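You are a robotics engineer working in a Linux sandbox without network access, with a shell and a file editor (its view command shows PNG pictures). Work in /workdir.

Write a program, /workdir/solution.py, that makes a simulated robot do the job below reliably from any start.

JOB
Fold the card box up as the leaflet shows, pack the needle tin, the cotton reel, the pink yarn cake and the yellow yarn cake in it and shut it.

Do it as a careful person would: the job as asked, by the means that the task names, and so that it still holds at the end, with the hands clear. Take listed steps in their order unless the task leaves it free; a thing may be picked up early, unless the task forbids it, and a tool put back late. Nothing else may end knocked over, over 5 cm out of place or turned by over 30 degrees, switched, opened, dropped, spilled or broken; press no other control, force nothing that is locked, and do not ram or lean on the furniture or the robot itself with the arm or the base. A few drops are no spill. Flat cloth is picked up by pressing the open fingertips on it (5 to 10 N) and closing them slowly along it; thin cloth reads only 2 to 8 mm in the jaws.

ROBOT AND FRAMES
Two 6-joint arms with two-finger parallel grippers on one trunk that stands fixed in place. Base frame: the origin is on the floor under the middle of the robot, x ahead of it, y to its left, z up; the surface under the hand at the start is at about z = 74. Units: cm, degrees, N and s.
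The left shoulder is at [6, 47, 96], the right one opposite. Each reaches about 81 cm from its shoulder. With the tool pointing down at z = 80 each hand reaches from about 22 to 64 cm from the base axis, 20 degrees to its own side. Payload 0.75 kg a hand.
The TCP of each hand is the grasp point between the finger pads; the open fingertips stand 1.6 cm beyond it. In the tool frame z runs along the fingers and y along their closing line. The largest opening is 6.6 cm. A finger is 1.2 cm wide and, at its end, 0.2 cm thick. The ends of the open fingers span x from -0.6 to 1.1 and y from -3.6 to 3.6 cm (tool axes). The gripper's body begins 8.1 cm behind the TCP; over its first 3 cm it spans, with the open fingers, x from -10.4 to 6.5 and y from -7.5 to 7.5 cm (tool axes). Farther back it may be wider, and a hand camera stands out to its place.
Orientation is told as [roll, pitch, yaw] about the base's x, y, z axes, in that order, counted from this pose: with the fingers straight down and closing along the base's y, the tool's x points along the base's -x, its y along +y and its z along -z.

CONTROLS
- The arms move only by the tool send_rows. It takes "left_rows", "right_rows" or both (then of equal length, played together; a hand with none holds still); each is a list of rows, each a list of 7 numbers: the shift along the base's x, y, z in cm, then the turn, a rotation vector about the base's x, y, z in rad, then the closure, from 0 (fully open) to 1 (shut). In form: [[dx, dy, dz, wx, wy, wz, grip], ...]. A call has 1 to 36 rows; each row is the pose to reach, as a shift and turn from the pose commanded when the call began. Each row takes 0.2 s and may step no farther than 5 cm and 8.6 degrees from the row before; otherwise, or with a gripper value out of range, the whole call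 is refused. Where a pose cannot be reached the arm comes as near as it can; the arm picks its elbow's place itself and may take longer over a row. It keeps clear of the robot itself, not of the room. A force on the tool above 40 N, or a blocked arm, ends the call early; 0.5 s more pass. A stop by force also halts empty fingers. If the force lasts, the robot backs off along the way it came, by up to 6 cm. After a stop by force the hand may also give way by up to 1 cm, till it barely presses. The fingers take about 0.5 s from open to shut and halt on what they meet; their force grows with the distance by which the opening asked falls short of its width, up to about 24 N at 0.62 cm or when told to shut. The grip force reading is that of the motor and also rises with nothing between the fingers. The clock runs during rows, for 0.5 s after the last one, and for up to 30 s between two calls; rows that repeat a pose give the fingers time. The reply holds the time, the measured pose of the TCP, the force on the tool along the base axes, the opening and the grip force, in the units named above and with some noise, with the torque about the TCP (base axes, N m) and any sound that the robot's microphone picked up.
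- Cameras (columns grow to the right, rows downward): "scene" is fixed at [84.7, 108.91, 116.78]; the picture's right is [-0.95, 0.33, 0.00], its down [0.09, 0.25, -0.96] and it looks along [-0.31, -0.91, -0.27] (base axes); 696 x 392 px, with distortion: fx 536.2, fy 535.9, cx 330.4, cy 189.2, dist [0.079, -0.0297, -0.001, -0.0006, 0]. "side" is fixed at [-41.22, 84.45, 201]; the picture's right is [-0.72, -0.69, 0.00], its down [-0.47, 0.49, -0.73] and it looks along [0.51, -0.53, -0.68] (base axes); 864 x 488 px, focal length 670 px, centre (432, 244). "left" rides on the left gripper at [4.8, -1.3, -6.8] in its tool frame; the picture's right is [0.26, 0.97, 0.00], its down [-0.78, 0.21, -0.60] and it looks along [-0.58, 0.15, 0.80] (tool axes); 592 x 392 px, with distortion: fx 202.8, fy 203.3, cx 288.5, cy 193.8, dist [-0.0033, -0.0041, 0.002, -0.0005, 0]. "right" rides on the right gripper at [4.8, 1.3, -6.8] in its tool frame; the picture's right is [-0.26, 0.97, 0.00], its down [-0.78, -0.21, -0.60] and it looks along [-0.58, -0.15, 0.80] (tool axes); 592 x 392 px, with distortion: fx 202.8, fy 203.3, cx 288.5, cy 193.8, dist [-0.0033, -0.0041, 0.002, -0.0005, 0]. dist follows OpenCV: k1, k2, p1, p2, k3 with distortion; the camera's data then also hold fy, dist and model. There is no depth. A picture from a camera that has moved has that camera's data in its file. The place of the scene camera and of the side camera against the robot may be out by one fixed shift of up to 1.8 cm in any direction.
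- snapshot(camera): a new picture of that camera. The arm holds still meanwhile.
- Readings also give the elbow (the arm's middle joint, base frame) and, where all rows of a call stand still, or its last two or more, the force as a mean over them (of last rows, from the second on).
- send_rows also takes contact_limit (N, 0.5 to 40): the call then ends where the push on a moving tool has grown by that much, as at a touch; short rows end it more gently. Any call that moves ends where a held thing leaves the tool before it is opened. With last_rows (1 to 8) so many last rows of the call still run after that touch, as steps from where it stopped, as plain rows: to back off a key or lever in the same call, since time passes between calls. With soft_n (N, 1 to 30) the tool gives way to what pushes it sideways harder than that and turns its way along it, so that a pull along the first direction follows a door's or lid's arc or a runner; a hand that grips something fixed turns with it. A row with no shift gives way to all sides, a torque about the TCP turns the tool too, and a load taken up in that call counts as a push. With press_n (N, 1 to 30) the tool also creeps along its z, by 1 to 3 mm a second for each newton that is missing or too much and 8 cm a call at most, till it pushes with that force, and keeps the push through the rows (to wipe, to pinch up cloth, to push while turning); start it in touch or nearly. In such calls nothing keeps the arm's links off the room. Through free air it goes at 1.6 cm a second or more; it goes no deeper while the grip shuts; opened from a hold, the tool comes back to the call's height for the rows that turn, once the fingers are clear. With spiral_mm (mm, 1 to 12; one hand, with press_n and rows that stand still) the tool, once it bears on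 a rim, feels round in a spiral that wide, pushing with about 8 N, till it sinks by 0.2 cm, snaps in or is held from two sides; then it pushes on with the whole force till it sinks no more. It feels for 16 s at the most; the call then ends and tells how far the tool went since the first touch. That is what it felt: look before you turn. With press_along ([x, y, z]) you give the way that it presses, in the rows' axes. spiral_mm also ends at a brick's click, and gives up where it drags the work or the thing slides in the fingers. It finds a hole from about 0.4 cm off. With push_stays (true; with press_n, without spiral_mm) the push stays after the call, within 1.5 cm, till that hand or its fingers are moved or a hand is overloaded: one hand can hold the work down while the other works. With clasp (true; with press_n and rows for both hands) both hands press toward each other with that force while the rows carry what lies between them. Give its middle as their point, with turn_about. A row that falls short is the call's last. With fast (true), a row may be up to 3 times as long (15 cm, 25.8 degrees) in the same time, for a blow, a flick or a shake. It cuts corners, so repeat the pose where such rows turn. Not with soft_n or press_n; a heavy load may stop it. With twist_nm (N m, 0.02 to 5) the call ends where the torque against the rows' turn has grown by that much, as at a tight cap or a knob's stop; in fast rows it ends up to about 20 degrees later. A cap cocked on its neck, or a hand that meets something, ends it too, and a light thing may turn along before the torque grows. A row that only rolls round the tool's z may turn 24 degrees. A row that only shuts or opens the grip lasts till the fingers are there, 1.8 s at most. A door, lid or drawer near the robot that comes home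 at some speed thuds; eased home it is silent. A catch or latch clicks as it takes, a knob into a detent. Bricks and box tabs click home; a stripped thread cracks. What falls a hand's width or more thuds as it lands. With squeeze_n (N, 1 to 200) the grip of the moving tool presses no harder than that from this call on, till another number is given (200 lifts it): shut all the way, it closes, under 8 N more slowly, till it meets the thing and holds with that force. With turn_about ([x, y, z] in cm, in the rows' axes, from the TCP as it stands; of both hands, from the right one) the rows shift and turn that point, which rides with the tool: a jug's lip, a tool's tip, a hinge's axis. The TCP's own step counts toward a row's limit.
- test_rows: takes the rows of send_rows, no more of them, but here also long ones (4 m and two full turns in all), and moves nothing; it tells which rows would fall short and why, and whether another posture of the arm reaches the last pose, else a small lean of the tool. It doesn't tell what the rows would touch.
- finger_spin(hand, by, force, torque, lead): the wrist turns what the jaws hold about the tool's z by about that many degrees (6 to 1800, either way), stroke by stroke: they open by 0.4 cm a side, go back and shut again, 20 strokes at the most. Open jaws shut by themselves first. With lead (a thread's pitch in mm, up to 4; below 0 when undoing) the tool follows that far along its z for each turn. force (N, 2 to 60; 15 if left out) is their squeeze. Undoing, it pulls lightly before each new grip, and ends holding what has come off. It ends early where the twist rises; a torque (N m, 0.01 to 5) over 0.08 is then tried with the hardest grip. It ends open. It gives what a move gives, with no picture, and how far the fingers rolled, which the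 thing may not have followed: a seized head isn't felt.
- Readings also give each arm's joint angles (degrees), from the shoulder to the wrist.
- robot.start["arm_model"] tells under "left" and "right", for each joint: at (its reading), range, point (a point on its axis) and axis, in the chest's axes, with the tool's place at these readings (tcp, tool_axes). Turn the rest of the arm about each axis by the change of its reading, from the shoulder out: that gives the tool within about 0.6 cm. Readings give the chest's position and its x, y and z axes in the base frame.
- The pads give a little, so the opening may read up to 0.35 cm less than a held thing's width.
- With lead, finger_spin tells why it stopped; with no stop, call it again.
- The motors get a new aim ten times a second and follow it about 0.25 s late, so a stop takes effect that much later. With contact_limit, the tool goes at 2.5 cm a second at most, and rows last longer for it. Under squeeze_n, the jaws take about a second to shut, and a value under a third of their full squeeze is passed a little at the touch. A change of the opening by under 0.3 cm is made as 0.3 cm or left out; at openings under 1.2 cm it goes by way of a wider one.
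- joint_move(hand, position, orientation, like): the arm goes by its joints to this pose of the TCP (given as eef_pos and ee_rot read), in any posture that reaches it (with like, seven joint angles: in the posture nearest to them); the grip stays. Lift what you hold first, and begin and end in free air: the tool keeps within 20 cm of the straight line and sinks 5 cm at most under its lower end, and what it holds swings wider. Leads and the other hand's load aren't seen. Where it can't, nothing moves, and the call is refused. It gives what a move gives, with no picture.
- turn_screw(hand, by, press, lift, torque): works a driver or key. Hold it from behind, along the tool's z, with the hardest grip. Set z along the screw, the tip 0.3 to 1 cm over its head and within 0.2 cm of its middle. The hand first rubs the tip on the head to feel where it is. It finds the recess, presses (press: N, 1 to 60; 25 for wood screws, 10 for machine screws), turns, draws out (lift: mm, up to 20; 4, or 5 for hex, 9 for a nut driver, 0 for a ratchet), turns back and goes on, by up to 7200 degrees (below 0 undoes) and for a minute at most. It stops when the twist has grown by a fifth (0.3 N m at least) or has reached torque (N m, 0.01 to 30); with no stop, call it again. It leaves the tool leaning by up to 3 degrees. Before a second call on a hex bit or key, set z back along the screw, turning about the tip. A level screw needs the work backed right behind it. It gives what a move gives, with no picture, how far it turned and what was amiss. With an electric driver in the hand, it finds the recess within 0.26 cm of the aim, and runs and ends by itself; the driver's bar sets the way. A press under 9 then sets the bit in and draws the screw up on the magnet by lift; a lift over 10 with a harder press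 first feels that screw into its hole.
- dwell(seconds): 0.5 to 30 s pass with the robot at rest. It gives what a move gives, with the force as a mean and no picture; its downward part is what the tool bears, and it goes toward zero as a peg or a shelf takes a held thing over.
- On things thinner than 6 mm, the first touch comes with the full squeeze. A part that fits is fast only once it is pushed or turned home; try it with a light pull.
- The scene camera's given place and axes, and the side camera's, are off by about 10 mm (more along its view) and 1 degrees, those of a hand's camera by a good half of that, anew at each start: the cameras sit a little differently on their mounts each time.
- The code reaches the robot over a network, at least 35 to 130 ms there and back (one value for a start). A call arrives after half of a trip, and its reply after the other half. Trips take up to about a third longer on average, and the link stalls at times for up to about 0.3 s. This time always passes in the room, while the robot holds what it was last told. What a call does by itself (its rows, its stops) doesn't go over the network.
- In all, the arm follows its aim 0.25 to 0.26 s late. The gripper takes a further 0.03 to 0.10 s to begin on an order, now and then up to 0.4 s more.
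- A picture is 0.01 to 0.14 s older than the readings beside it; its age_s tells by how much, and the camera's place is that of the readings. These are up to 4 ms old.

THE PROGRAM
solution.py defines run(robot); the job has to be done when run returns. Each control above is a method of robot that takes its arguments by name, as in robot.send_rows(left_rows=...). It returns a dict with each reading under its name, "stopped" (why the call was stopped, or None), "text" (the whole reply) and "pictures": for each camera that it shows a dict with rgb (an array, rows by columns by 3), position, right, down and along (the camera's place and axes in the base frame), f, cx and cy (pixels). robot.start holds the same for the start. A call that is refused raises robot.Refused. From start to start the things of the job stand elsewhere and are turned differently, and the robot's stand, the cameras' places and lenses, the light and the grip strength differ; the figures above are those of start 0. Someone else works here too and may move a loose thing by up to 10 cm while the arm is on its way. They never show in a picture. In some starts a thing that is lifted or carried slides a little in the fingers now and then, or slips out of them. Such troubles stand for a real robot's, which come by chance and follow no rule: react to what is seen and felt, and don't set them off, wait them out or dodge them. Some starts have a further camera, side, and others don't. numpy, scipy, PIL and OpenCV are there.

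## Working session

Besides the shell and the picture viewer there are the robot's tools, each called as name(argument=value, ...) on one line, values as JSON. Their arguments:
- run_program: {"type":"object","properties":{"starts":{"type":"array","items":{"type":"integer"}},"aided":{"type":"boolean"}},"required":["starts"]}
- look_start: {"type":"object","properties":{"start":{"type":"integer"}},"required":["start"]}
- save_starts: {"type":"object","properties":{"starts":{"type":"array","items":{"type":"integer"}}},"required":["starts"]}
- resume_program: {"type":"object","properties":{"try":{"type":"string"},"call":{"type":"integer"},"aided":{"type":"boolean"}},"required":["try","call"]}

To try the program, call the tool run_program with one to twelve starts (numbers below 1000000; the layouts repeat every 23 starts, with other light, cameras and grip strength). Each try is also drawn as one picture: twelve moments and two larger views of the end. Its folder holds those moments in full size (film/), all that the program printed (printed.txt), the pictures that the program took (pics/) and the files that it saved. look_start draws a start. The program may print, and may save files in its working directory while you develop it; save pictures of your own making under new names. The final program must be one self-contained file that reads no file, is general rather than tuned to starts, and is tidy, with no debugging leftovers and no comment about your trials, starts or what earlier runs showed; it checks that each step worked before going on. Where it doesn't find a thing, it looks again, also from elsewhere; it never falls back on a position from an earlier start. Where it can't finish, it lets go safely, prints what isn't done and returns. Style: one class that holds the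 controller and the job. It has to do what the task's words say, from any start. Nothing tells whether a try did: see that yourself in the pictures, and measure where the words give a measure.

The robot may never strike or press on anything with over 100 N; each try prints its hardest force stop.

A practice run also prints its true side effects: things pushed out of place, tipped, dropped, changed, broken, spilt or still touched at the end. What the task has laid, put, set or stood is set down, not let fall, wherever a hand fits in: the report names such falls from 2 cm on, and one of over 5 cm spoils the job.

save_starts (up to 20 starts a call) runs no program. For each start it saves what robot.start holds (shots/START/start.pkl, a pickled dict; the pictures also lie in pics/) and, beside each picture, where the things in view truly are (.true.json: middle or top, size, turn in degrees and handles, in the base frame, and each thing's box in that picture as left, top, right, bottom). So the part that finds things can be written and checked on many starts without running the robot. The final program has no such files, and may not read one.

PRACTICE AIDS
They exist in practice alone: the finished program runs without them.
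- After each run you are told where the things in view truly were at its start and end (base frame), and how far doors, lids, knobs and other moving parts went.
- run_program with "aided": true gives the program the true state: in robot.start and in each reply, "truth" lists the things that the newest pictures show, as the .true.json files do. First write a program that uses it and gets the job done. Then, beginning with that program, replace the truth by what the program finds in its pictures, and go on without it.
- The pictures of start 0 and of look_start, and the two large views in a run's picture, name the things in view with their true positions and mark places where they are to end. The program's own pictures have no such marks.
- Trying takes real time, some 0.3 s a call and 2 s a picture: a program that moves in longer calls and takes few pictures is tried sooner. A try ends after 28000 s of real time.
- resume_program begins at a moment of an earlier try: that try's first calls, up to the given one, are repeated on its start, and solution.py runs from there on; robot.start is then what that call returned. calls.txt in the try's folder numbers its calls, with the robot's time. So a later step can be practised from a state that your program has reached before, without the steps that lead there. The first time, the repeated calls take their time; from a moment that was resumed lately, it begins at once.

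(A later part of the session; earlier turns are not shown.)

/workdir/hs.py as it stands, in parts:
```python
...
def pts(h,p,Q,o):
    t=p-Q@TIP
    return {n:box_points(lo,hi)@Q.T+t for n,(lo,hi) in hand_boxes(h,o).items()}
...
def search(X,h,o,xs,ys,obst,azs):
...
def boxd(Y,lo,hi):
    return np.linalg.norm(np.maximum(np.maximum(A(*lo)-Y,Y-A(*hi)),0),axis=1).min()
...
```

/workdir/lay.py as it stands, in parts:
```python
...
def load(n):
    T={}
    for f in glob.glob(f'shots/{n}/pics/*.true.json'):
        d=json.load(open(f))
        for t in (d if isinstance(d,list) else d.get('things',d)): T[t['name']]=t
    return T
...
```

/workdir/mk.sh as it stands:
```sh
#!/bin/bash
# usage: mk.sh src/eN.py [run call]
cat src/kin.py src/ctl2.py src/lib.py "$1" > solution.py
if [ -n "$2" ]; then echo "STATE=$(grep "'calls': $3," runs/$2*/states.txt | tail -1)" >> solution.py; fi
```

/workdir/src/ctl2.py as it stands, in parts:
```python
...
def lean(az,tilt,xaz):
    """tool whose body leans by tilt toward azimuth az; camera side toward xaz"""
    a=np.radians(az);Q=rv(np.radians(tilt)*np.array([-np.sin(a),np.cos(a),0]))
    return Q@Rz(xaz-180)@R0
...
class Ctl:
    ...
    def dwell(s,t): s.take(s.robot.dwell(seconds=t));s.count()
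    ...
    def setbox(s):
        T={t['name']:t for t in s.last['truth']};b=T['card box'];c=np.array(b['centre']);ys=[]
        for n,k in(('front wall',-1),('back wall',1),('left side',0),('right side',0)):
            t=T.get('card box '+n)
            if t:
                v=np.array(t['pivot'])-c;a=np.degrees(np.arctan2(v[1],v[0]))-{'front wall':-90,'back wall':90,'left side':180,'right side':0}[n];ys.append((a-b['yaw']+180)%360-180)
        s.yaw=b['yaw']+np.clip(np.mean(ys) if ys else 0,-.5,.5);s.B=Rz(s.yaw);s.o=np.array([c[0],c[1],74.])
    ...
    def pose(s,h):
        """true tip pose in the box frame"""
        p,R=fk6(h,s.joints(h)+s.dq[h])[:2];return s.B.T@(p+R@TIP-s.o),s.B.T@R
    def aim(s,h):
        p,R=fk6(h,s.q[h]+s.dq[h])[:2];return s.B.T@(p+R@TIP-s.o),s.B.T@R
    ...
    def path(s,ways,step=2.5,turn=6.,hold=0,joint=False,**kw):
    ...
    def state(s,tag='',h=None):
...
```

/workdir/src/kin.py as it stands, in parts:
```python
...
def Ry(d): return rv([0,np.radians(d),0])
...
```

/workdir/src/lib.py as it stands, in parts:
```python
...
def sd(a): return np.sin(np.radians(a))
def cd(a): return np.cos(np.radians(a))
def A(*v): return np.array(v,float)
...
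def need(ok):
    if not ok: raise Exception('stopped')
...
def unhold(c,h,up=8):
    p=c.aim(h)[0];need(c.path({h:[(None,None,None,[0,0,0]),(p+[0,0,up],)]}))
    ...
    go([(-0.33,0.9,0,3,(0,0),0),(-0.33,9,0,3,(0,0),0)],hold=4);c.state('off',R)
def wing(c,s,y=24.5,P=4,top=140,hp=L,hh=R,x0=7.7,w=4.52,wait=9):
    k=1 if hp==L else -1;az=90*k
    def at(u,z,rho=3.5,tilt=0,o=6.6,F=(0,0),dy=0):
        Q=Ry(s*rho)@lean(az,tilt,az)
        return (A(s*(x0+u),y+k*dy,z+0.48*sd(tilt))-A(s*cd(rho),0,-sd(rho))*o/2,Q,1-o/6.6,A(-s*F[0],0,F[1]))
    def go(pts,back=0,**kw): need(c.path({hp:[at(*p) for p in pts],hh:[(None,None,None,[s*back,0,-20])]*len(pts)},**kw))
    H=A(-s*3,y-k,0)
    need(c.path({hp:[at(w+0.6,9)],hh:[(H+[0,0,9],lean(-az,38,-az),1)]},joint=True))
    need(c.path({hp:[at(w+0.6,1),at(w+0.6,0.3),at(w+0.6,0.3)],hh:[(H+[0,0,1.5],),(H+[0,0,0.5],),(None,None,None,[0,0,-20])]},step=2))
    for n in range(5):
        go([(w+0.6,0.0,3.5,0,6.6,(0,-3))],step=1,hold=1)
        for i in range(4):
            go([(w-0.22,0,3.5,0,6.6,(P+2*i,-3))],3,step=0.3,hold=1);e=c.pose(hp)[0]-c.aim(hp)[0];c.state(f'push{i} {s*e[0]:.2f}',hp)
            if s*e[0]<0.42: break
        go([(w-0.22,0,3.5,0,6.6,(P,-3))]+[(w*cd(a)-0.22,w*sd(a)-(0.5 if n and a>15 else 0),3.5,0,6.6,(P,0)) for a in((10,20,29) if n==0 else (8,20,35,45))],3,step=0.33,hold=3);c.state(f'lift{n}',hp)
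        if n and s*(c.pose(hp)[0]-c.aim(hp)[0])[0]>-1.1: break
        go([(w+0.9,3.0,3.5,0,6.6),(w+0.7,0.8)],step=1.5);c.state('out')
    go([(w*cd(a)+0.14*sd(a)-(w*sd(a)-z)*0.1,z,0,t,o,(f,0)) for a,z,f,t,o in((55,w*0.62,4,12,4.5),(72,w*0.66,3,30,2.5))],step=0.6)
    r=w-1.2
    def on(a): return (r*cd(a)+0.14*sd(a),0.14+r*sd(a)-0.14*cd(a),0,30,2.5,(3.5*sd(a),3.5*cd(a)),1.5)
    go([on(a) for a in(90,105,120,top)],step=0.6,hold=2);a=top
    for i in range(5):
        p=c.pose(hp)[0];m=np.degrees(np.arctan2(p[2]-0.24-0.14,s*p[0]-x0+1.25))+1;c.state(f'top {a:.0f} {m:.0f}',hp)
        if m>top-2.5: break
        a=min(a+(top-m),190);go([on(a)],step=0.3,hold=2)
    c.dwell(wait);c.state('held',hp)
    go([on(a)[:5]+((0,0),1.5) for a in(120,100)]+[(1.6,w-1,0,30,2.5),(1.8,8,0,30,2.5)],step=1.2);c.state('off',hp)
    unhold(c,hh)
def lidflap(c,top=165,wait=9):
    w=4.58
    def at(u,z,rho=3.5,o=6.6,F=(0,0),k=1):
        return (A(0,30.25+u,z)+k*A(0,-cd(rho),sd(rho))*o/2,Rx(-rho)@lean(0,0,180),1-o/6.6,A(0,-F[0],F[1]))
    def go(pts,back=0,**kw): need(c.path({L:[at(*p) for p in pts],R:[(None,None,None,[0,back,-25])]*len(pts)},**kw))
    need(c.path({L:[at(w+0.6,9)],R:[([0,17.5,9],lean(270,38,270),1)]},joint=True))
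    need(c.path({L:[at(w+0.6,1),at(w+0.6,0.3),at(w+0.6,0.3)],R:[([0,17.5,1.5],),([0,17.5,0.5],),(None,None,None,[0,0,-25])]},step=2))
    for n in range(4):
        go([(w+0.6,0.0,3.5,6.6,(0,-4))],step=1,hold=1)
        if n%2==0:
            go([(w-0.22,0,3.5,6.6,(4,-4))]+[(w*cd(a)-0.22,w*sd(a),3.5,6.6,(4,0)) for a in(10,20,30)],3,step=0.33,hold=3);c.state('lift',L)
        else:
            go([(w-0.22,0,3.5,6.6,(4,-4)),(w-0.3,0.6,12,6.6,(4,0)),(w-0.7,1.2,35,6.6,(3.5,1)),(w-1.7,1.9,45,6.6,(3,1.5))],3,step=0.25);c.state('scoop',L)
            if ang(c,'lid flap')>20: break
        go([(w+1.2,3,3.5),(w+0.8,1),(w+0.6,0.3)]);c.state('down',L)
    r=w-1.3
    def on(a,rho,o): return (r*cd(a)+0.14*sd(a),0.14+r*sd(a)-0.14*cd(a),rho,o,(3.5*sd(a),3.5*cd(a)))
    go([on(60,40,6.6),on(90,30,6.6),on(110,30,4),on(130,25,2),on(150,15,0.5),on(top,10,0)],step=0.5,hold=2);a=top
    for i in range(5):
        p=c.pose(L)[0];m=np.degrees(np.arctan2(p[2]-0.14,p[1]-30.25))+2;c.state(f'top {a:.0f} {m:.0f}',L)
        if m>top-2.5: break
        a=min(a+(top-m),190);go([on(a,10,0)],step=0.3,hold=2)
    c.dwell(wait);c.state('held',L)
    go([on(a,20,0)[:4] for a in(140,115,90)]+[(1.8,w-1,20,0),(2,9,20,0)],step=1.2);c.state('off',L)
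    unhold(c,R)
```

```bash
cd /workdir; python3 - <<'E'
import re
s=open('src/lib.py').read()
a=s.index('def wing(');b=s.index('def lidflap(')
new='''def wing(c,s,y=26,P=4,top=142,x0=7.7,w=4.52,wait=9,t0=15):
    hp,hh=L,R
    def at(u,z,rho=3.5,tilt=t0,o=6.6,F=(0,0),dy=0):
        Q=Ry(s*rho)@lean(90,tilt,270)
        return (A(s*(x0+u),y+dy,z+0.48*sd(tilt))-A(s*cd(rho),0,-sd(rho))*o/2,Q,1-o/6.6,A(-s*F[0],0,F[1]))
    def go(pts,back=0,**kw): need(c.path({hp:[at(*p) for p in pts],hh:[(None,None,None,[s*back,0,-20])]*len(pts)},**kw))
    H=A(-s*2.5,18.5,0)
    need(c.path({hp:[at(w+0.6,9)],hh:[(H+[0,0,9],lean(270,15,90),1)]},joint=True))
    need(c.path({hp:[at(w+0.6,1),at(w+0.6,0.3),at(w+0.6,0.3)],hh:[(H+[0,0,1.5],),(H+[0,0,0.5],),(None,None,None,[0,0,-20])]},step=2))
    for n in range(5):
        go([(w+0.6,0.0,3.5,t0,6.6,(0,-3))],step=1,hold=1)
        for i in range(4):
            go([(w-0.22,0,3.5,t0,6.6,(P+2*i,-3))],3,step=0.3,hold=1);e=c.pose(hp)[0]-c.aim(hp)[0];c.state(f'push{i} {s*e[0]:.2f}',hp)
            if s*e[0]<0.42: break
        go([(w-0.22,0,3.5,t0,6.6,(P,-3))]+[(w*cd(a)-0.22,w*sd(a)-(0.5 if n and a>15 else 0),3.5,t0,6.6,(P,0)) for a in((10,20,29) if n==0 else (8,20,35,45))],3,step=0.33,hold=3);c.state(f'lift{n}',hp)
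        if n and s*(c.pose(hp)[0]-c.aim(hp)[0])[0]>-1.1: break
        go([(w+0.9,3.0,3.5,t0,6.6),(w+0.7,0.8)],step=1.5);c.state('out')
    go([(w*cd(a)+0.14*sd(a)-(w*sd(a)-z)*0.1,z,0,t,o,(f,0)) for a,z,f,t,o in((55,w*0.62,4,20,4.5),(72,w*0.66,3,25,2.5))],step=0.6)
    r=w-1.2
    def on(a): return (r*cd(a)+0.14*sd(a),0.14+r*sd(a)-0.14*cd(a),0,25,2.5,(3.5*sd(a),3.5*cd(a)),0)
    go([on(a) for a in(90,105,120,top)],step=0.6,hold=2);a=top
    for i in range(5):
        p=c.pose(hp)[0];m=np.degrees(np.arctan2(p[2]-0.2-0.14,s*p[0]-x0+1.25))+1;c.state(f'top {a:.0f} {m:.0f}',hp)
        if m>top-2.5: break
        a=min(a+(top-m),190);go([on(a)],step=0.3,hold=2)
    c.dwell(wait);c.state('held',hp)
    go([on(a)[:5]+((0,0),0) for a in(120,100)]+[(1.6,w-1,0,25,2.5),(1.8,8,0,25,2.5)],step=1.2);c.state('off',hp)
    unhold(c,hh)
'''
open('src/lib.py','w').write(s[:a]+new+s[b:])
E
cat > src/e24.py <<'E'
def run(robot):
    c=Ctl(robot);c.load(STATE)
    Q=lean(0,0,180)
    need(c.path({R:[([0,-8.33,8],Q,0.5),([0,-8.33,2.5],),(None,None,1)]},hold=3))
    need(c.path({R:[([-0.5,-15.33,2.5],None,None,[0,0,-1])]},step=1));c.state('drag',R)
    need(c.path({R:[(None,None,0.6,[0,0,0]),(None,None,0.6),([-0.5,-15.33,9],)]}));c.setbox();c.state('free',R)
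    wing(c,1);c.setbox();wing(c,-1);c.setbox()
    need(c.go(L,[-5,33,10]))
    lidflap(c)
    c.state()
E
./mk.sh src/e24.py 051 98; grep "'calls': 98," runs/051*/states.txt | cut -c1-300
```

```text
{'calls': 98, 'o': [39.6, -3.0, 74.0], 'yaw': 0.682689224818624, 'P': {'left': [39.881, 17.534, 88.961], 'right': [38.935, -20.135, 86.328]}, 'R': {'left': [1.76627, 1.88049, -0.65939], 'right': [-0.00683, 3.12224, 0.04476]}, 'q': {'left': [26.785, 17.934, 112.544, 53.085, 44.256, -97.067], 'right':
```

resume_program(try="051_start5", call=98, aided=true)

```text
start 5: the program crashed; ended at 378 s after 43 calls; force stops 1, the hardest at 40 N; side effects: pack lid is still touched; picture: runs/054_start5/film.png
truly, at the start (base frame, cm): card box middle [39.2, -5.4, 74.1], turned 1.0 degrees; needle tin middle [43.2, -33.1, 74.9], turned -23.0 degrees; card box inside top [39.2, -5.3, 74.3], turned 1.0 degrees; cotton reel middle [59.0, -24.3, 75.1], turned -43.0 degrees; pink yarn cake middle [40.4, 35.3, 75.2], turned -104.0 degrees; yellow yarn cake middle [54.2, 32.4, 75.2], turned 89.0 degrees; card box front wall middle [39.4, -16.8, 74.1], turned to -0.0 degrees (shut 90.0, open 0.0); card box wall top middle [39.4, -19.8, 74.1], turned to -0.0 degrees (shut 90.0, open 0.0); card box inner wall middle [39.5, -22.7, 74.1], turned to -0.0 degrees (shut 90.0, open 0.0); card box left front ear middle [28.6, -16.9, 74.1], turned to -0.0 degrees (shut 90.0, open 0.0); card box right front ear middle [50.2, -16.5, 74.1], turned to -0.0 degrees (shut 90.0, open 0.0); card box left side middle [28.4, -5.6, 74.1], turned to -0.0 degrees (shut 90.0, open 0.0); card box right side middle [50.0, -5.3, 74.1], turned to -0.0 degrees (shut 90.0,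 open 0.0); card box left lid wing middle [29.1, 16.9, 74.1], turned to 0.0 degrees (shut 90.0, open 0.0); card box lid middle [38.9, 16.7, 74.1], turned to 0.0 degrees (shut 90.0, open 0.0); card box left back ear middle [28.2, 5.6, 74.1], turned to 0.0 degrees (shut 90.0, open 0.0)
truly, at the end (base frame, cm): card box middle [37.2, -19.0, 74.2], turned 0.0 degrees; needle tin middle [43.2, -33.1, 74.9], turned -23.0 degrees; card box inside top [37.2, -18.8, 74.3], turned 0.0 degrees; cotton reel middle [59.0, -24.3, 75.1], turned -43.0 degrees; pink yarn cake middle [40.4, 35.3, 75.2], turned -104.0 degrees; yellow yarn cake middle [54.2, 32.4, 75.2], turned 89.0 degrees; card box left lid wing middle [27.5, 3.5, 74.2], turned to 0.0 degrees (shut 90.0, open 0.0); card box lid middle [37.3, 3.1, 74.1], turned to 0.0 degrees (shut 90.0, open 0.0); card box back wall middle [37.2, -7.7, 74.1], turned to -0.0 degrees (shut 90.0, open 0.0); card box right lid wing middle [47.0, 3.4, 74.2], turned to 0.2 degrees (shut 90.0, open 0.0); card box right back ear middle [42.5, -10.7, 76.8], turned to 89.6 degrees (shut 90.0, open 0.0); card box lid flap middle [37.3, 13.5, 74.2], turned to 0.0 degrees (shut 90.0, open 0.0); card box left back ear middle [32.0, -10.6, 76.8], turned to 89.6 degrees (shut 90.0, open 0.0); card box right side middle [45.4, -19.0, 76.8], turned to 89.1 degrees (shut 90.0, open 0.0); card box left side middle [29.1, -19.0, 76.8], turned to 90.4 degrees (shut 90.0, open 0.0); card box inner wall middle [37.2, -27.0, 76.9], turned to 95.0 degrees (shut 90.0, open 0.0)
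truly, parts that move: card box front wall turns from 90 (shut) to 0 (open) degrees: -0 at the start, -0 to 90 on the way, 89.5 at the end; card box wall top turns from 90 (shut) to 0 (open) degrees: -0 at the start, -0 to 85.1 on the way, 84.2 at the end; card box inner wall turns from 90 (shut) to 0 (open) degrees: -0 at the start, -0 to 95.6 on the way, 95 at the end; card box left front ear turns from 90 (shut) to 0 (open) degrees: -0 at the start, -0 to -0 on the way, -0 at the end; card box right front ear turns from 90 (shut) to 0 (open) degrees: -0 at the start, -0 to -0 on the way, -0 at the end; card box left side turns from 90 (shut) to 0 (open) degrees: -0 at the start, -0 to 90.4 on the way, 90.4 at the end; card box right side turns from 90 (shut) to 0 (open) degrees: -0 at the start, -0 to 89.2 on the way, 89.1 at the end; card box left lid wing turns from 90 (shut) to 0 (open) degrees: 0 at the start, 0 to 0.3 on the way, 0 at the end
[100] drag e[-0.1 -0.1 -0.3] o0.84 F=90 T=85 I=96 SL=90 SR=89 eBL=90 eBR=90 x=37.3 y=-19.2 yaw=1.0
[101] free e[ 0.  -0.3 -0.3] o2.65 T=84 I=95 y=-19.3
[106] push0 0.16 e[0.2 0.  0.1] o6.58 y=-19.2
[107] lift0 e[-2.9 -1.7 -0.5] o6.45 x=37.6 y=-19.1 yaw=2.0
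[108] out  
[110] push0 -0.17 e[-0.2 -0.1  0.2] o6.57 
[111] lift1 e[-2.6 -1.7 -0.4] o6.45 x=38.0 y=-18.9 yaw=4.0
[112] out  x=38.1
[114] push0 -0.49 e[-0.5 -0.4  0.2] o6.54 
[115] lift2 e[-2.4 -1.4 -0.4] o6.45 
[116] out  
[118] push0 -0.47 e[-0.5 -0.3  0.2] o6.54 
[119] lift3 e[-2.5 -1.4 -0.4] o6.45 
[120] out  
[122] push0 -0.50 e[-0.5 -0.4  0.2] o6.57 
[123] lift4 e[-2.5 -1.5 -0.4] o6.45 
[124] out  
[126] top 142 160 e[-1.3 -0.3 -0.7] o2.53 
[127] held e[-1.4 -0.3 -0.6] o2.53 
[128] off e[-0.   0.1 -0.2] o2.53 
[133] push0 0.85 e[-0.9  0.   0.1] o6.59 
[134] push1 0.47 e[-0.5 -0.   0.1] o6.59 
[135] push2 0.17 e[-0.2  0.   0.1] o6.61 x=38.0
[136] lift0 e[ 2.4  0.9 -0. ] o6.59 x=37.2 y=-19.0 yaw=0.0
[137] out  
[139] push0 0.86 e[-0.9 -0.   0.2] o6.59 
[140] push1 0.56 e[-0.6 -0.1  0.2] o6.61 
  !! ['stopped in row 2 (left hand): the force on the tool passed its limit at 40 N (the readings are from after the stop); the commanded pose is now the measured one']
Traceback (most recent call last):
  File "solution.py", line 338, in run
    wing(c,1);c.setbox();wing(c,-1);c.setbox()
                         ~~~~^^^^^^
  File "solution.py", line 291, in wing
    go([(w-0.22,0,3.5,t0,6.6,(P+2*i,-3))],3,step=0.3,hold=1);e=c.pose(hp)[0]-c.aim(hp)[0];c.state(f'push{i} {s*e[0]:.2f}',hp)
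    ~~^^^^^^^^^^^^^^^^^^^^^^^^^^^^^^^^^^^^^^^^^^^^^^^^^^^^^^
  File "solution.py", line 284, in go
    def go(pts,back=0,**kw): need(c.path({hp:[at(*p) for p in pts],hh:[(None,None,None,[s*back,0,-20])]*len(pts)},**kw))
                             ~~~~^^^^^^^^^^^^^^^^^^^^^^^^^^^^^^^^^^^^^^^^^^^^^^^^^^^^^^^^^^^^^^^^^^^^^^^^^^^^^^^^^^^^^^^
  File "solution.py", line 208, in need
    if not ok: raise Exception('stopped')
               ^^^^^^^^^^^^^^^^^^^^^^^^^^
Exception: stopped
```

```bash
cd /workdir; for f in 2 3 4 5 6; do echo "## e$f"; cut -c1-210 src/e$f.py | head -32; done
```

```text
## e2
def run(robot):
    c=Ctl(robot)
    for h in SIDE: c.go(h,[36,22*SIDE[h],92],rpy([0,10,0]))
    for h in SIDE:
        for g in(0,0.3,0.6,0.85,1):
            c.go(h,g=g,hold=3);c.arm(h);c.snap(h)
    # touch the card with the shut fingers
    for h,p,a in(('right',[36,-10,0],[0,0,0]),('left',[38,14,0],[0,0,0])):
        p=np.array(p,float)
        c.go(h,p+[0,0,80],rpy(a),hold=2);c.arm(h);c.snap(h)
        for z in(78,77,76.5,76,75.5,75,74.5,74,73.5,73,72.5,72):
            ok=c.go(h,p+[0,0,z],hold=2);c.arm(h)
            if z in(75,73): c.snap(h)
            if not ok: break
        for z in(73,74,75,76,77,78):
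            ok=c.go(h,p+[0,0,z],hold=2);c.arm(h)
        c.go(h,[30,30*SIDE[h],95])
## e3
def run(robot):
    c=Ctl(robot);rng=np.random.default_rng(1)
    b=c.T['card box'];ctr=np.array(b['centre']);log=[]
    for h in SIDE: c.go(h,[30,35*SIDE[h],100],rpy([0,0,0]))
    for h in SIDE:
        n=0;qp=ik6(h,c.P[h],c.R[h])
        while n<26:
            p=np.r_[ctr[:2]+[rng.uniform(-10,10),rng.uniform(-10,12)+5*SIDE[h]],rng.uniform(81,92)]
            tilt=rng.uniform(0,50);az=rng.uniform(0,360)
            R=rv(np.radians(tilt)*np.array([np.cos(np.radians(az)),np.sin(np.radians(az)),0]))@Rz(rng.uniform(-110,110)-45*SIDE[h])@R0
            q=ik6(h,p,R)
            if q is None or margin(h,p,R)<6 or q[4]<25 or abs(q[5]-qp[5])>100 or abs(q[3]-qp[3])>60: continue
            a=R@[-0.577,0.153*SIDE[h],0.802]
            if a[2]>-0.72: continue
            if min((p+R@[x,y,-9])[2] for x in(-10.4,6.5) for y in(-7.5,7.5))<79 or (p-R[:,2]*20)[0]>56: continue
            # joint-space route
            qs=[qp+(q-qp)*f for f in np.linspace(0,1,9)[1:]]
            ways=[fk6(h,x)[:2]+(0,) for x in qs]
            if min(w[0][2] for w in ways)<80.5 or max(w[0][0] for w in ways)>54: continue
            c.path({h:ways},hold=2);c.snap(h);n+=1;qp=q
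        c.path({h:[fk6(h,qp+(ik6(h,[30,35*SIDE[h],100],R0)-qp)*f)[:2]+(0,) for f in np.linspace(0,1,9)[1:]]})
## e4
def run(robot):
    c=Ctl(robot);rng=np.random.default_rng(1);log=[]
    home={h:ik6(h,[34,24*SIDE[h],90],rpy([-10*SIDE[h],-15,-30*SIDE[h]])) for h in SIDE}
    c.path({h:[fk6(h,home[h])[:2]+(0,)] for h in SIDE})
    qp=dict(home)
    for n in range(150):
        ways={};amp=rng.choice([0.1,0.3,1.]);qn={}
        for h in SIDE:
            while True:
                q=qp[h]+amp*((home[h]-qp[h])*0.3+rng.normal(size=6)*[6,10,14,15,15,15])
                p,R,e,w=fk6(h,q)
                if 81<p[2]<100 and p[0]<54 and p[0]>28 and p[1]*SIDE[h]>13 and (q>LO+5).all() and (q<HI-5).all() and q[2]>25 and q[4]>20 and R[2,2]<-0.5: break
            ways[h]=[fk6(h,qp[h]+(q-qp[h])*f)[:2]+(0,) for f in np.linspace(0,1,5)[1:]];qn[h]=q
        hold=int(rng.choice([0,1,3]))
        ok=c.path(ways,hold=hold);qp=qn
        log.append(dict(ok=ok,hold=hold,amp=amp,q=qn,P=dict(c.P),R=dict(c.R),r={k:v for k,v in c.r.items() if k not in('truth','text')}))
    pickle.dump(log,open('log.pkl','wb'))
## e5
def run(robot):
    c=Ctl(robot);L,R='left','right'
    Rh=lean(110,35,200);Rs=lean(180,20,270)
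    c.path({L:[([0,12,12],Rh,1)],R:[([-12,-8,12],Rs,0)]},joint=True);c.state('',L);c.state('',R)
    for h in SIDE:c.trim(h)
    c.snap('side');c.snap(R);c.snap(L)
    c.go(L,[1,4,2]);c.state('',L);c.go(L,[1,4,-0.7],step=1);c.state('hold',L)
    off=Rs[:,1]*3.3*np.sign(Rs[2,1])   # from the lower finger to the middle
    c.go(R,np.array([-14.5,-4,2])+off);c.state('',R);print(off)
    c.go(R,np.array([-14.5,-4,-0.1])+off,step=0.7);c.state('',R)
    c.go(R,np.array([-13.0,-4,0])+off,step=0.4);c.state('',R);c.snap(R)
    for a in(5,10,20,30,45,60,75,90):
        r=4.85 if a<25 else 4.2
        c.go(R,np.array([-8.15-r*np.cos(np.radians(a)),-4,r*np.sin(np.radians(a))])+off,step=0.4);c.state(str(a),R)
        if a in(20,60,90): c.snap(R)
    c.snap('side')
    c.go(R,np.array([-14,-4,4.2])+off,step=1);c.state('',R)
    for i in range(3): c.take(robot.dwell(seconds=3));c.state()
    c.snap(R);c.snap(L);c.save()
## e6
def run(robot):
    c=Ctl(robot);L,R='left','right'
    y=-2
    def at(a,o,xi=-7.2,z=0.3):   # hand rolled inward by a about the inner tip
        Rs=lean(0,a,270);u=np.array([np.cos(np.radians(a)),0,-np.sin(np.radians(a))])
        return np.array([xi,y,z])-u*o/2,Rs
    def rep(tag):
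        p,Q=c.pose(R);o=c.r['right_opening'];u=Q[:,1]*np.sign(Q[0,1]);t=p-u*o/2;i=p+u*o/2
        a=c.T['card box left side']['now'];b=c.B.T@(np.array(c.T['card box']['centre'])-c.o)
        v=t-[-8.15+b[0],0,0.14];ar=np.radians(a)
        print(f"[{c.r['time_s']:.1f}] {tag} SL={a} roll={np.degrees(np.arcsin(-u[2])):.1f} o={o} g={c.r['right_grip_force']} slip={v[0]*np.sin(ar)+v[2]*np.cos(ar):.2f} rad={-v[0]*np.cos(ar)+v[2]*np.sin(ar):.2f}
    p,Rs=at(-2.4,6.6)
    c.path({L:[([0,22,18],lean(110,20,200),1)],R:[(p+[0,0,8],Rs,0)]},joint=True)
    for h in SIDE:c.trim(h)
    for N,seq,turn in((5,(3,10,18),2),(8,(18,),2),(12,(3,10,18),2),(8,(18,),6),(8,(10,20,28,34,40),2)):
        c.setbox()
        c.path({R:[(p+[0,0,1.5],Rs),(p,),(None,None,None,[0,0,-16])]},step=1.5,hold=1);rep(f'--N={N}')
        c.go(R,g=1,squeeze_n=N,hold=2);rep('shut');o=c.r['right_opening'];xi=-7.2-(6.6-o)/2
        for a in seq:
            c.go(R,*at(a,o,xi),turn=turn);rep(str(a))
        c.take(robot.dwell(seconds=3));rep('wait')
        c.go(R,*at(a,o,xi,z=0.5),0,[0,0,0],hold=2);c.go(R,*at(a,6.6,-7,z=1.5));rep('open')
    c.save()
```

```bash
cd /workdir; for r in 005 006 007 008 009 010 011 012; do echo "## $r"; grep -c . runs/$r*/printed.txt; grep -o "S[LR]=[-0-9]*\|side[^,]*" runs/$r*/printed.txt | tr '\n' ' ' | cut -c1-300; echo; grep -c squeeze runs/$r*/solution.py; done; grep -l squeeze runs/*/solution.py
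```

```text
## 005
70

0
## 006
runs/006_start22/printed.txt:0
runs/006_start5/printed.txt:0

runs/006_start22/solution.py:0
runs/006_start5/solution.py:0
## 007
runs/007_start5/printed.txt:0
runs/007_start9/printed.txt:0

runs/007_start5/solution.py:0
runs/007_start9/solution.py:0
## 008
22

0
## 009
28

0
## 010
26

0
## 011
24
SL=1 SL=3 SL=1 SL=1 SL=1 SL=1 SL=1 SL=1 SL=1 SL=1 SL=1 SL=1 SL=1 SL=1 SL=1 SL=1 SL=1 SL=1 

0
## 012
22
SL=5 

0
runs/014_start5/solution.py
runs/015_start5/solution.py
runs/016_start5/solution.py
runs/017_start5/solution.py
runs/018_start5/solution.py
runs/019_start5/solution.py
runs/020_start5/solution.py
runs/021_start5/solution.py
runs/022_start5/solution.py
runs/023_start5/solution.py
runs/024_start5/solution.py
runs/025_start5/solution.py
runs/026_start5/solution.py
runs/027_start5/solution.py
runs/028_start5/solution.py
runs/029_start5/solution.py
runs/030_start5/solution.py
runs/031_start22/solution.py
runs/031_start5/solution.py
```

```bash
cd /workdir; for r in 014 015 016 017; do echo "## $r"; cut -c1-130 runs/$r*/printed.txt | head -34; done
```

```text
## 014
[7.5] hold r [-10.93  -1.81   0.23] e[-0.24  0.19  0.05] o6.57 F[-5 -6 21] ([39.2, -5.4, 74.1], 1.0, 0) 
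[13.7] shut r [-10.58  -1.79   0.24] e[0.12 0.21 0.06] o5.77 F[ 0  2 19] ([39.2, -5.4, 74.1], 1.0, 0) 
6.8
[14.6] 3 r [-10.57  -1.8    0.51] e[-0.13  0.2   0.03] o5.75 F[-6 -7 19] ([39.2, -5.4, 74.1], 1.0, 0) SL=6
5.9
[15.6] 8 r [-10.54  -1.82   0.73] e[-0.12  0.18 -0.02] o5.73 F[-9 -6 19] ([39.2, -5.4, 74.1], 1.0, 0) SL=11
5.6
[17.3] 15 r [-10.34  -1.84   1.05] e[ 0.    0.16 -0.06] o5.68 F[-11  -7  19] ([39.2, -5.4, 74.1], 1.0, 0) SL=17
9.1
[18.7] 25 r [-10.07  -1.87   1.45] e[ 0.1   0.13 -0.16] o5.64 F[-11  -7  22] ([39.4, -5.3, 74.1], 2.0, 0) SL=26
7.5
[20.0] 35 r [-9.78 -1.88  1.87] e[ 0.12  0.12 -0.2 ] o5.56 F[-14  -6  25] ([39.4, -5.2, 74.1], 2.0, 0) SL=36
5.2
[21.4] 45 r [-8.73 -2.02  1.52] e[ 0.82 -0.02 -0.96] o3.39 F[-7  1 21] ([39.4, -5.4, 74.1], 2.0, 0) SL=13
0.0
  !! ['stopped in row 1 (right hand): the force on the tool passed its limit at 40 N (the readings are from after the stop); the c
[22.3] open r [-9.13 -2.05  2.54] e[0. 0. 0.] o6.03 F[-4 -4  2] ([39.9, -5.3, 74.1], 3.0, 0) F=1 SL=13
[25.8]   ([39.9, -5.3, 74.1], 3.0, 0) F=1 SL=13
[29.4]   ([39.9, -5.3, 74.1], 3.0, 0) F=1 SL=13
## 015
[6.8] hold r [-10.6   -1.96   0.25] e[-0.11  0.04  0.09] o6.59 F[ 2  1 21] ([39.2, -5.4, 74.1], 1.0, 0) 
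[12.8] shut r [-10.62  -1.96   0.26] e[-0.12  0.04  0.09] o6.08 F[ 0  0 19] ([39.0, -5.5, 74.1], 1.0, 0) 
9.1
[15.4] rolled r [-6.67 -3.35  1.18] e[ 2.69 -1.35 -1.21] o2.38 F[-8 -1 16] ([40.8, -6.2, 74.1], 4.0, 0) 
0.1
[17.2] open r [-8.8  -1.84  2.95] e[0.56 0.16 0.47] o6.59 F[-2 -3  2] ([41.2, -5.8, 74.1], 4.0, 0) 
[20.7]   ([41.2, -5.8, 74.1], 4.0, 0) 
[24.1] hold r [-10.58  -1.98   0.31] e[-0.08  0.02  0.01] o6.58 F[-2 -2 20] ([42.1, -5.9, 74.1], 5.0, 0) 
[30.0] shut r [-10.05  -1.98   0.31] e[0.45 0.02 0.01] o5.15 F[ 3  0 15] ([41.9, -5.9, 74.2], 5.0, 0) 
[32.0] 15 r [-8.14 -2.37  0.61] e[ 1.55 -0.37 -0.35] o2.46 F[-5  0 11] ([42.5, -6.1, 74.1], 6.0, 0) SL=1
[33.3] 30 r [-6.97 -2.85  0.33] e[ 1.29 -0.85 -0.58] o0.0 F[-13  -7  18] ([42.4, -6.4, 74.1], 6.0, 0) 
[34.4] 40 r [-6.14 -2.71  0.33] e[ 1.06 -0.71  0.03] o0.0 F[-18 -11  28] ([43.2, -6.2, 74.1], 6.0, 0) 
Traceback (most recent call last):
  File "solution.py", line 185, in run
    c.go(R,*at(a,c.r['right_opening']),None,[3,0,-16],turn=5);c.state(str(a),R)
    ~~~~^^^^^^^^^^^^^^^^^^^^^^^^^^^^^^^^^^^^^^^^^^^^^^^^^^^^^
  File "solution.py", line 150, in go
    def go(s,h,p=None,R=None,g=None,F=None,**kw): return s.path({h:[(p,R,g,F)]},**kw)
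                                                         ~~~~~~^^^^^^^^^^^^^^^^^^^^^^
  File "solution.py", line 128, in path
    else: q=s.solve(h,cur[h][0]+(nxt[h][0]-cur[h][0])*f,rv(w*f)@cur[h][1])
            ~~~~~~~^^^^^^^^^^^^^^^^^^^^^^^^^^^^^^^^^^^^^^^^^^^^^^^^^^^^^^^
  File "solution.py", line 111, in solve
    if (q<LO+1).any() or (q>HI-1).any(): raise Exception(f'limit {h} {p} {q}')
                                         ^^^^^^^^^^^^^^^^^^^^^^^^^^^^^^^^^^^^^
Exception: limit right [-7.2 -2.   0.3] [ 42.54  71.7   37.31  27.67 105.95 -51.97]
## 016
[6.9] --N=5 SL=0.0 roll=-2.3 o=6.57 g=0.1 slip=-0.04 rad=5.82 in=-7.40,0.37 box=[0. 0.] Fz=20.1
[12.8] shut SL=0.1 roll=-2.5 o=5.94 g=6.2 slip=-0.04 rad=5.28 in=-7.49,0.37 box=[-0.1  0. ] Fz=18.6
[14.0] 3 SL=5.9 roll=2.5 o=5.92 g=5.6 slip=-0.04 rad=5.30 in=-7.51,0.38 box=[-0.1  0. ] Fz=18.0
[15.3] 10 SL=12.9 roll=8.9 o=5.89 g=4.4 slip=-0.03 rad=5.27 in=-7.47,0.38 box=[-0.1  0. ] Fz=18.5
[16.7] 18 SL=19.9 roll=15.6 o=5.85 g=3.3 slip=0.04 rad=5.28 in=-7.47,0.40 box=[0.  0.1] Fz=19.9
[20.2] wait SL=19.9 roll=15.7 o=5.85 g=2.6 slip=0.06 rad=5.26 in=-7.44,0.40 box=[0.  0.1] Fz=20.1
[22.8] open SL=5.6 roll=18.3 o=6.59 g=0.0 slip=2.49 rad=5.76 in=-7.38,1.11 box=[0.3 0.2] Fz=-6.6
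[25.3] --N=8 SL=5.6 roll=-2.4 o=6.59 g=0.1 slip=-0.61 rad=5.68 in=-7.28,0.36 box=[0. 0.] Fz=18.9
[31.3] shut SL=5.5 roll=-2.5 o=6.08 g=8.8 slip=-0.56 rad=5.19 in=-7.30,0.35 box=[-0.2  0. ] Fz=18.5
[34.6] 18 SL=27.4 roll=16.0 o=5.94 g=9.4 slip=-0.51 rad=5.09 in=-7.20,0.39 box=[-0.1  0.1] Fz=20.1
[38.1] wait SL=27.3 roll=16.0 o=5.94 g=8.7 slip=-0.54 rad=5.17 in=-7.28,0.39 box=[0.  0.1] Fz=19.1
[40.6] open SL=11.0 roll=18.3 o=6.59 g=0.1 slip=1.96 rad=6.11 in=-7.52,1.16 box=[0.51 0.29] Fz=-6.0
[43.2] --N=12 SL=11.0 roll=-2.4 o=6.59 g=0.0 slip=-1.13 rad=5.61 in=-7.29,0.38 box=[0. 0.] Fz=19.1
[49.2] shut SL=11.3 roll=-2.6 o=5.89 g=9.6 slip=-1.02 rad=4.93 in=-7.30,0.37 box=[-0.3   0.01] Fz=18.1
[50.8] 3 SL=17.5 roll=2.7 o=5.85 g=9.9 slip=-0.99 rad=4.91 in=-7.29,0.39 box=[-0.3   0.01] Fz=17.2
[52.3] 10 SL=25.0 roll=9.1 o=5.8 g=9.5 slip=-1.04 rad=4.99 in=-7.39,0.39 box=[-0.2   0.01] Fz=18.4
[53.8] 18 SL=33.1 roll=15.8 o=5.73 g=10.0 slip=-0.99 rad=4.87 in=-7.26,0.41 box=[-0.2   0.11] Fz=17.9
[57.4] wait SL=33.0 roll=15.9 o=5.67 g=10.0 slip=-1.03 rad=4.93 in=-7.39,0.40 box=[-0.1  0.1] Fz=18.6
[59.9] open SL=14.0 roll=18.0 o=6.57 g=0.1 slip=1.53 rad=6.30 in=-7.64,1.11 box=[0.61 0.17] Fz=-6.3
[62.4] --N=8 SL=14.0 roll=-2.4 o=6.57 g=0.1 slip=-1.41 rad=5.48 in=-7.24,0.38 box=[0. 0.] Fz=17.4
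[68.4] shut SL=14.1 roll=-2.5 o=5.87 g=8.7 slip=-1.24 rad=4.80 in=-7.24,0.37 box=[-0.3   0.02] Fz=18.0
[70.3] 18 SL=36.2 roll=15.9 o=5.67 g=8.1 slip=-1.20 rad=4.74 in=-7.24,0.41 box=[-0.19  0.11] Fz=18.1
[73.9] wait SL=36.3 roll=15.9 o=5.67 g=7.8 slip=-1.20 rad=4.72 in=-7.22,0.41 box=[-0.19  0.11] Fz=18.9
[76.4] open SL=16.6 roll=18.1 o=6.59 g=0.1 slip=1.32 rad=6.14 in=-7.39,1.11 box=[0.32 0.28] Fz=-5.5
[79.0] --N=8 SL=16.6 roll=-2.4 o=6.59 g=0.1 slip=-1.65 rad=5.43 in=-7.24,0.40 box=[0. 0.] Fz=17.9
[84.9] shut SL=16.8 roll=-2.5 o=5.77 g=7.3 slip=-1.41 rad=4.62 in=-7.22,0.38 box=[-0.41 -0.07] Fz=17.3
[87.4] 10 SL=30.5 roll=8.8 o=5.66 g=9.2 slip=-1.39 rad=4.59 in=-7.22,0.41 box=[-0.41 -0.07] Fz=18.1
[89.1] 20 SL=41.4 roll=17.6 o=5.52 g=4.8 slip=-1.45 rad=4.58 in=-7.29,0.41 box=[-0.3   0.02] Fz=18.5
[90.7] 28 SL=49.9 roll=24.7 o=5.39 g=5.5 slip=-1.44 rad=4.55 in=-7.29,0.45 box=[-0.3   0.02] Fz=20.2
[92.0] 34 SL=56.3 roll=30.0 o=5.28 g=7.0 slip=-1.43 rad=4.51 in=-7.27,0.46 box=[-0.3   0.02] Fz=21.2
[93.9] 40 SL=62.8 roll=35.5 o=5.15 g=7.6 slip=-1.42 rad=4.47 in=-7.27,0.48 box=[-0.3   0.02] Fz=22.1
[97.5] wait SL=62.8 roll=35.5 o=5.15 g=7.9 slip=-1.40 rad=4.46 in=-7.24,0.48 box=[-0.3   0.02] Fz=22.6
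[100.1] open SL=33.5 roll=40.1 o=6.59 g=0.0 slip=1.88 rad=7.10 in=-7.99,1.38 box=[1.02 0.23] Fz=-4.1
## 017
[14.7] shut r [-10.97  -3.89   0.4 ] e[-0.47  0.11  0.07] o5.64 F[-3 -2 18] ([38.9, -5.4, 74.1], 0.0, 0) 
[19.0] rolled r [-10.01  -4.02   1.48] e[ 0.07 -0.02 -0.26] o4.54 F[-6  1 18] ([39.0, -5.3, 74.1], 1.0, 0) SL=1
[20.9] open r [-10.32  -3.96   2.24] e[-0.16  0.04 -0.08] o6.57 F[ 2  3 -4] ([39.3, -5.3, 74.1], 2.0, 0) SL=1
[30.4] shut r [-11.    -3.86   0.4 ] e[-0.5   0.14  0.08] o5.46 F[-1 -1 20] ([39.1, -5.2, 74.2], 1.0, 0) SL=1
[36.1] rolled r [-9.99 -3.93  2.15] e[-0.26  0.07 -0.07] o5.21 F[-11   1  25] ([39.2, -5.1, 74.1], 2.0, 0) SL=42
[38.0] open r [-9.6  -4.05  2.98] e[ 0.1  -0.05  0.01] o6.55 F[-1  0 -3] ([39.6, -5.0, 74.1], 3.0, 0) SL=17
[50.1] shut r [10.34 -4.13  0.4 ] e[-0.16 -0.13  0.07] o6.19 F[-8 -2 20] ([39.6, -5.0, 74.1], 3.0, 0) SL=17
[54.0] rolled r [ 9.36 -4.2   1.6 ] e[-0.69 -0.2  -0.27] o4.69 F[ 2  2 13] ([39.7, -5.0, 74.1], 3.0, 0) SL=17
[56.0] open r [10.28 -3.96  2.35] e[0.12 0.04 0.04] o6.59 F[ 0  0 -2] ([39.7, -4.9, 74.1], 3.0, 0) SL=17
[65.4] shut r [10.42 -3.98  0.4 ] e[-0.08  0.02  0.07] o6.08 F[-9 -4 18] ([39.7, -4.9, 74.1], 3.0, 0) SL=17
[70.6] rolled r [ 9.29 -4.04  2.15] e[-0.36 -0.04 -0.28] o4.7 F[ 2 -1 10] ([39.9, -4.8, 74.1], 3.0, 0) SL=17
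[72.6] open r [ 9.63 -4.02  2.84] e[-0.08 -0.02 -0.13] o6.55 F[ 3  2 -4] ([39.7, -4.8, 74.1], 3.0, 0) SL=17
```

```bash
cd /workdir; cat > hs2.py <<'E'
exec(open('hs.py').read().split("if __name__")[0])
def wingpath(s,y,xaz,o0,rho0,x0=7.7,w=4.52,az=90,h=L):
    def at(u,z,rho=rho0,tilt=0,o=o0,dy=0):
        Q=Ry(s*rho)@lean(az,tilt,xaz)
        return (A(s*(x0+u),y+dy,z+0.48*sd(tilt))-A(s*cd(rho),0,-sd(rho))*o/2,Q,o)
    r=w-1.2
    P=[at(w+.6,0),at(w-.2,0),at(w*.7-.2,w*.7),at(w*.57,w*.62,0,15,3.5),at(w*.3,w*.66,0,30,2.5)]+[at(r*cd(a),r*sd(a),0,30,2.5,1.5) for a in(90,120,150)]
    return np.vstack([np.vstack(list(pts(h,*p).values())) for p in P])
for s in(1,-1):
    for xaz in(270,90):
        X=wingpath(s,24.5,xaz,4.5,5.5);print(s,xaz,'pusher min z',X[:,2].min().round(1))
        ob=lambda Y:min(boxd(Y,(-8.4,-9,0),(8.4,8.6,5.6)),1+boxd(Y,(-s*7.7-.15,15,0),(-s*7.7+.15,29.6,4.7)),Y[:,2].min())
        for r in search(X,R,A(38,-19,74),[-s*3,-s*4.2],[23.5],ob,[270,225,315])[:5]: print('  ',*r)
E
time python3 hs2.py
```

```text
1 270 pusher min z 2.4
   2.0 1.0 -3 23.5 225 38 315 0
   2.0 1.0 -3 23.5 225 38 135 0
   2.0 1.0 -3 23.5 225 38 45 6.6
   2.0 1.0 -3 23.5 225 38 45 0
   2.0 1.0 -3 23.5 225 30 45 6.6
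1 90 pusher min z 2.4
   2.0 1.0 -3 23.5 225 38 315 0
   2.0 1.0 -3 23.5 225 38 135 0
   2.0 1.0 -3 23.5 225 38 45 6.6
   2.0 1.0 -3 23.5 225 38 45 0
   2.0 1.0 -3 23.5 225 30 45 6.6
-1 270 pusher min z 2.4
   2.1 1.1 4.2 23.5 270 30 135 0
   2.0 1.0 4.2 23.5 270 38 180 0
   1.7 1.0 4.2 23.5 270 30 180 0
   1.5 1.3 3 23.5 270 38 180 0
   1.5 0.5 4.2 23.5 270 38 135 0
-1 90 pusher min z 2.4
   2.0 1.1 4.2 23.5 270 30 135 0
   2.0 1.0 4.2 23.5 270 38 180 0
   1.5 0.5 4.2 23.5 270 38 135 0
   1.4 1.0 4.2 23.5 270 30 180 0
   1.2 0.7 3 23.5 270 30 135 0
real	0m3.071s
user	0m3.110s
sys	0m0.063s
```

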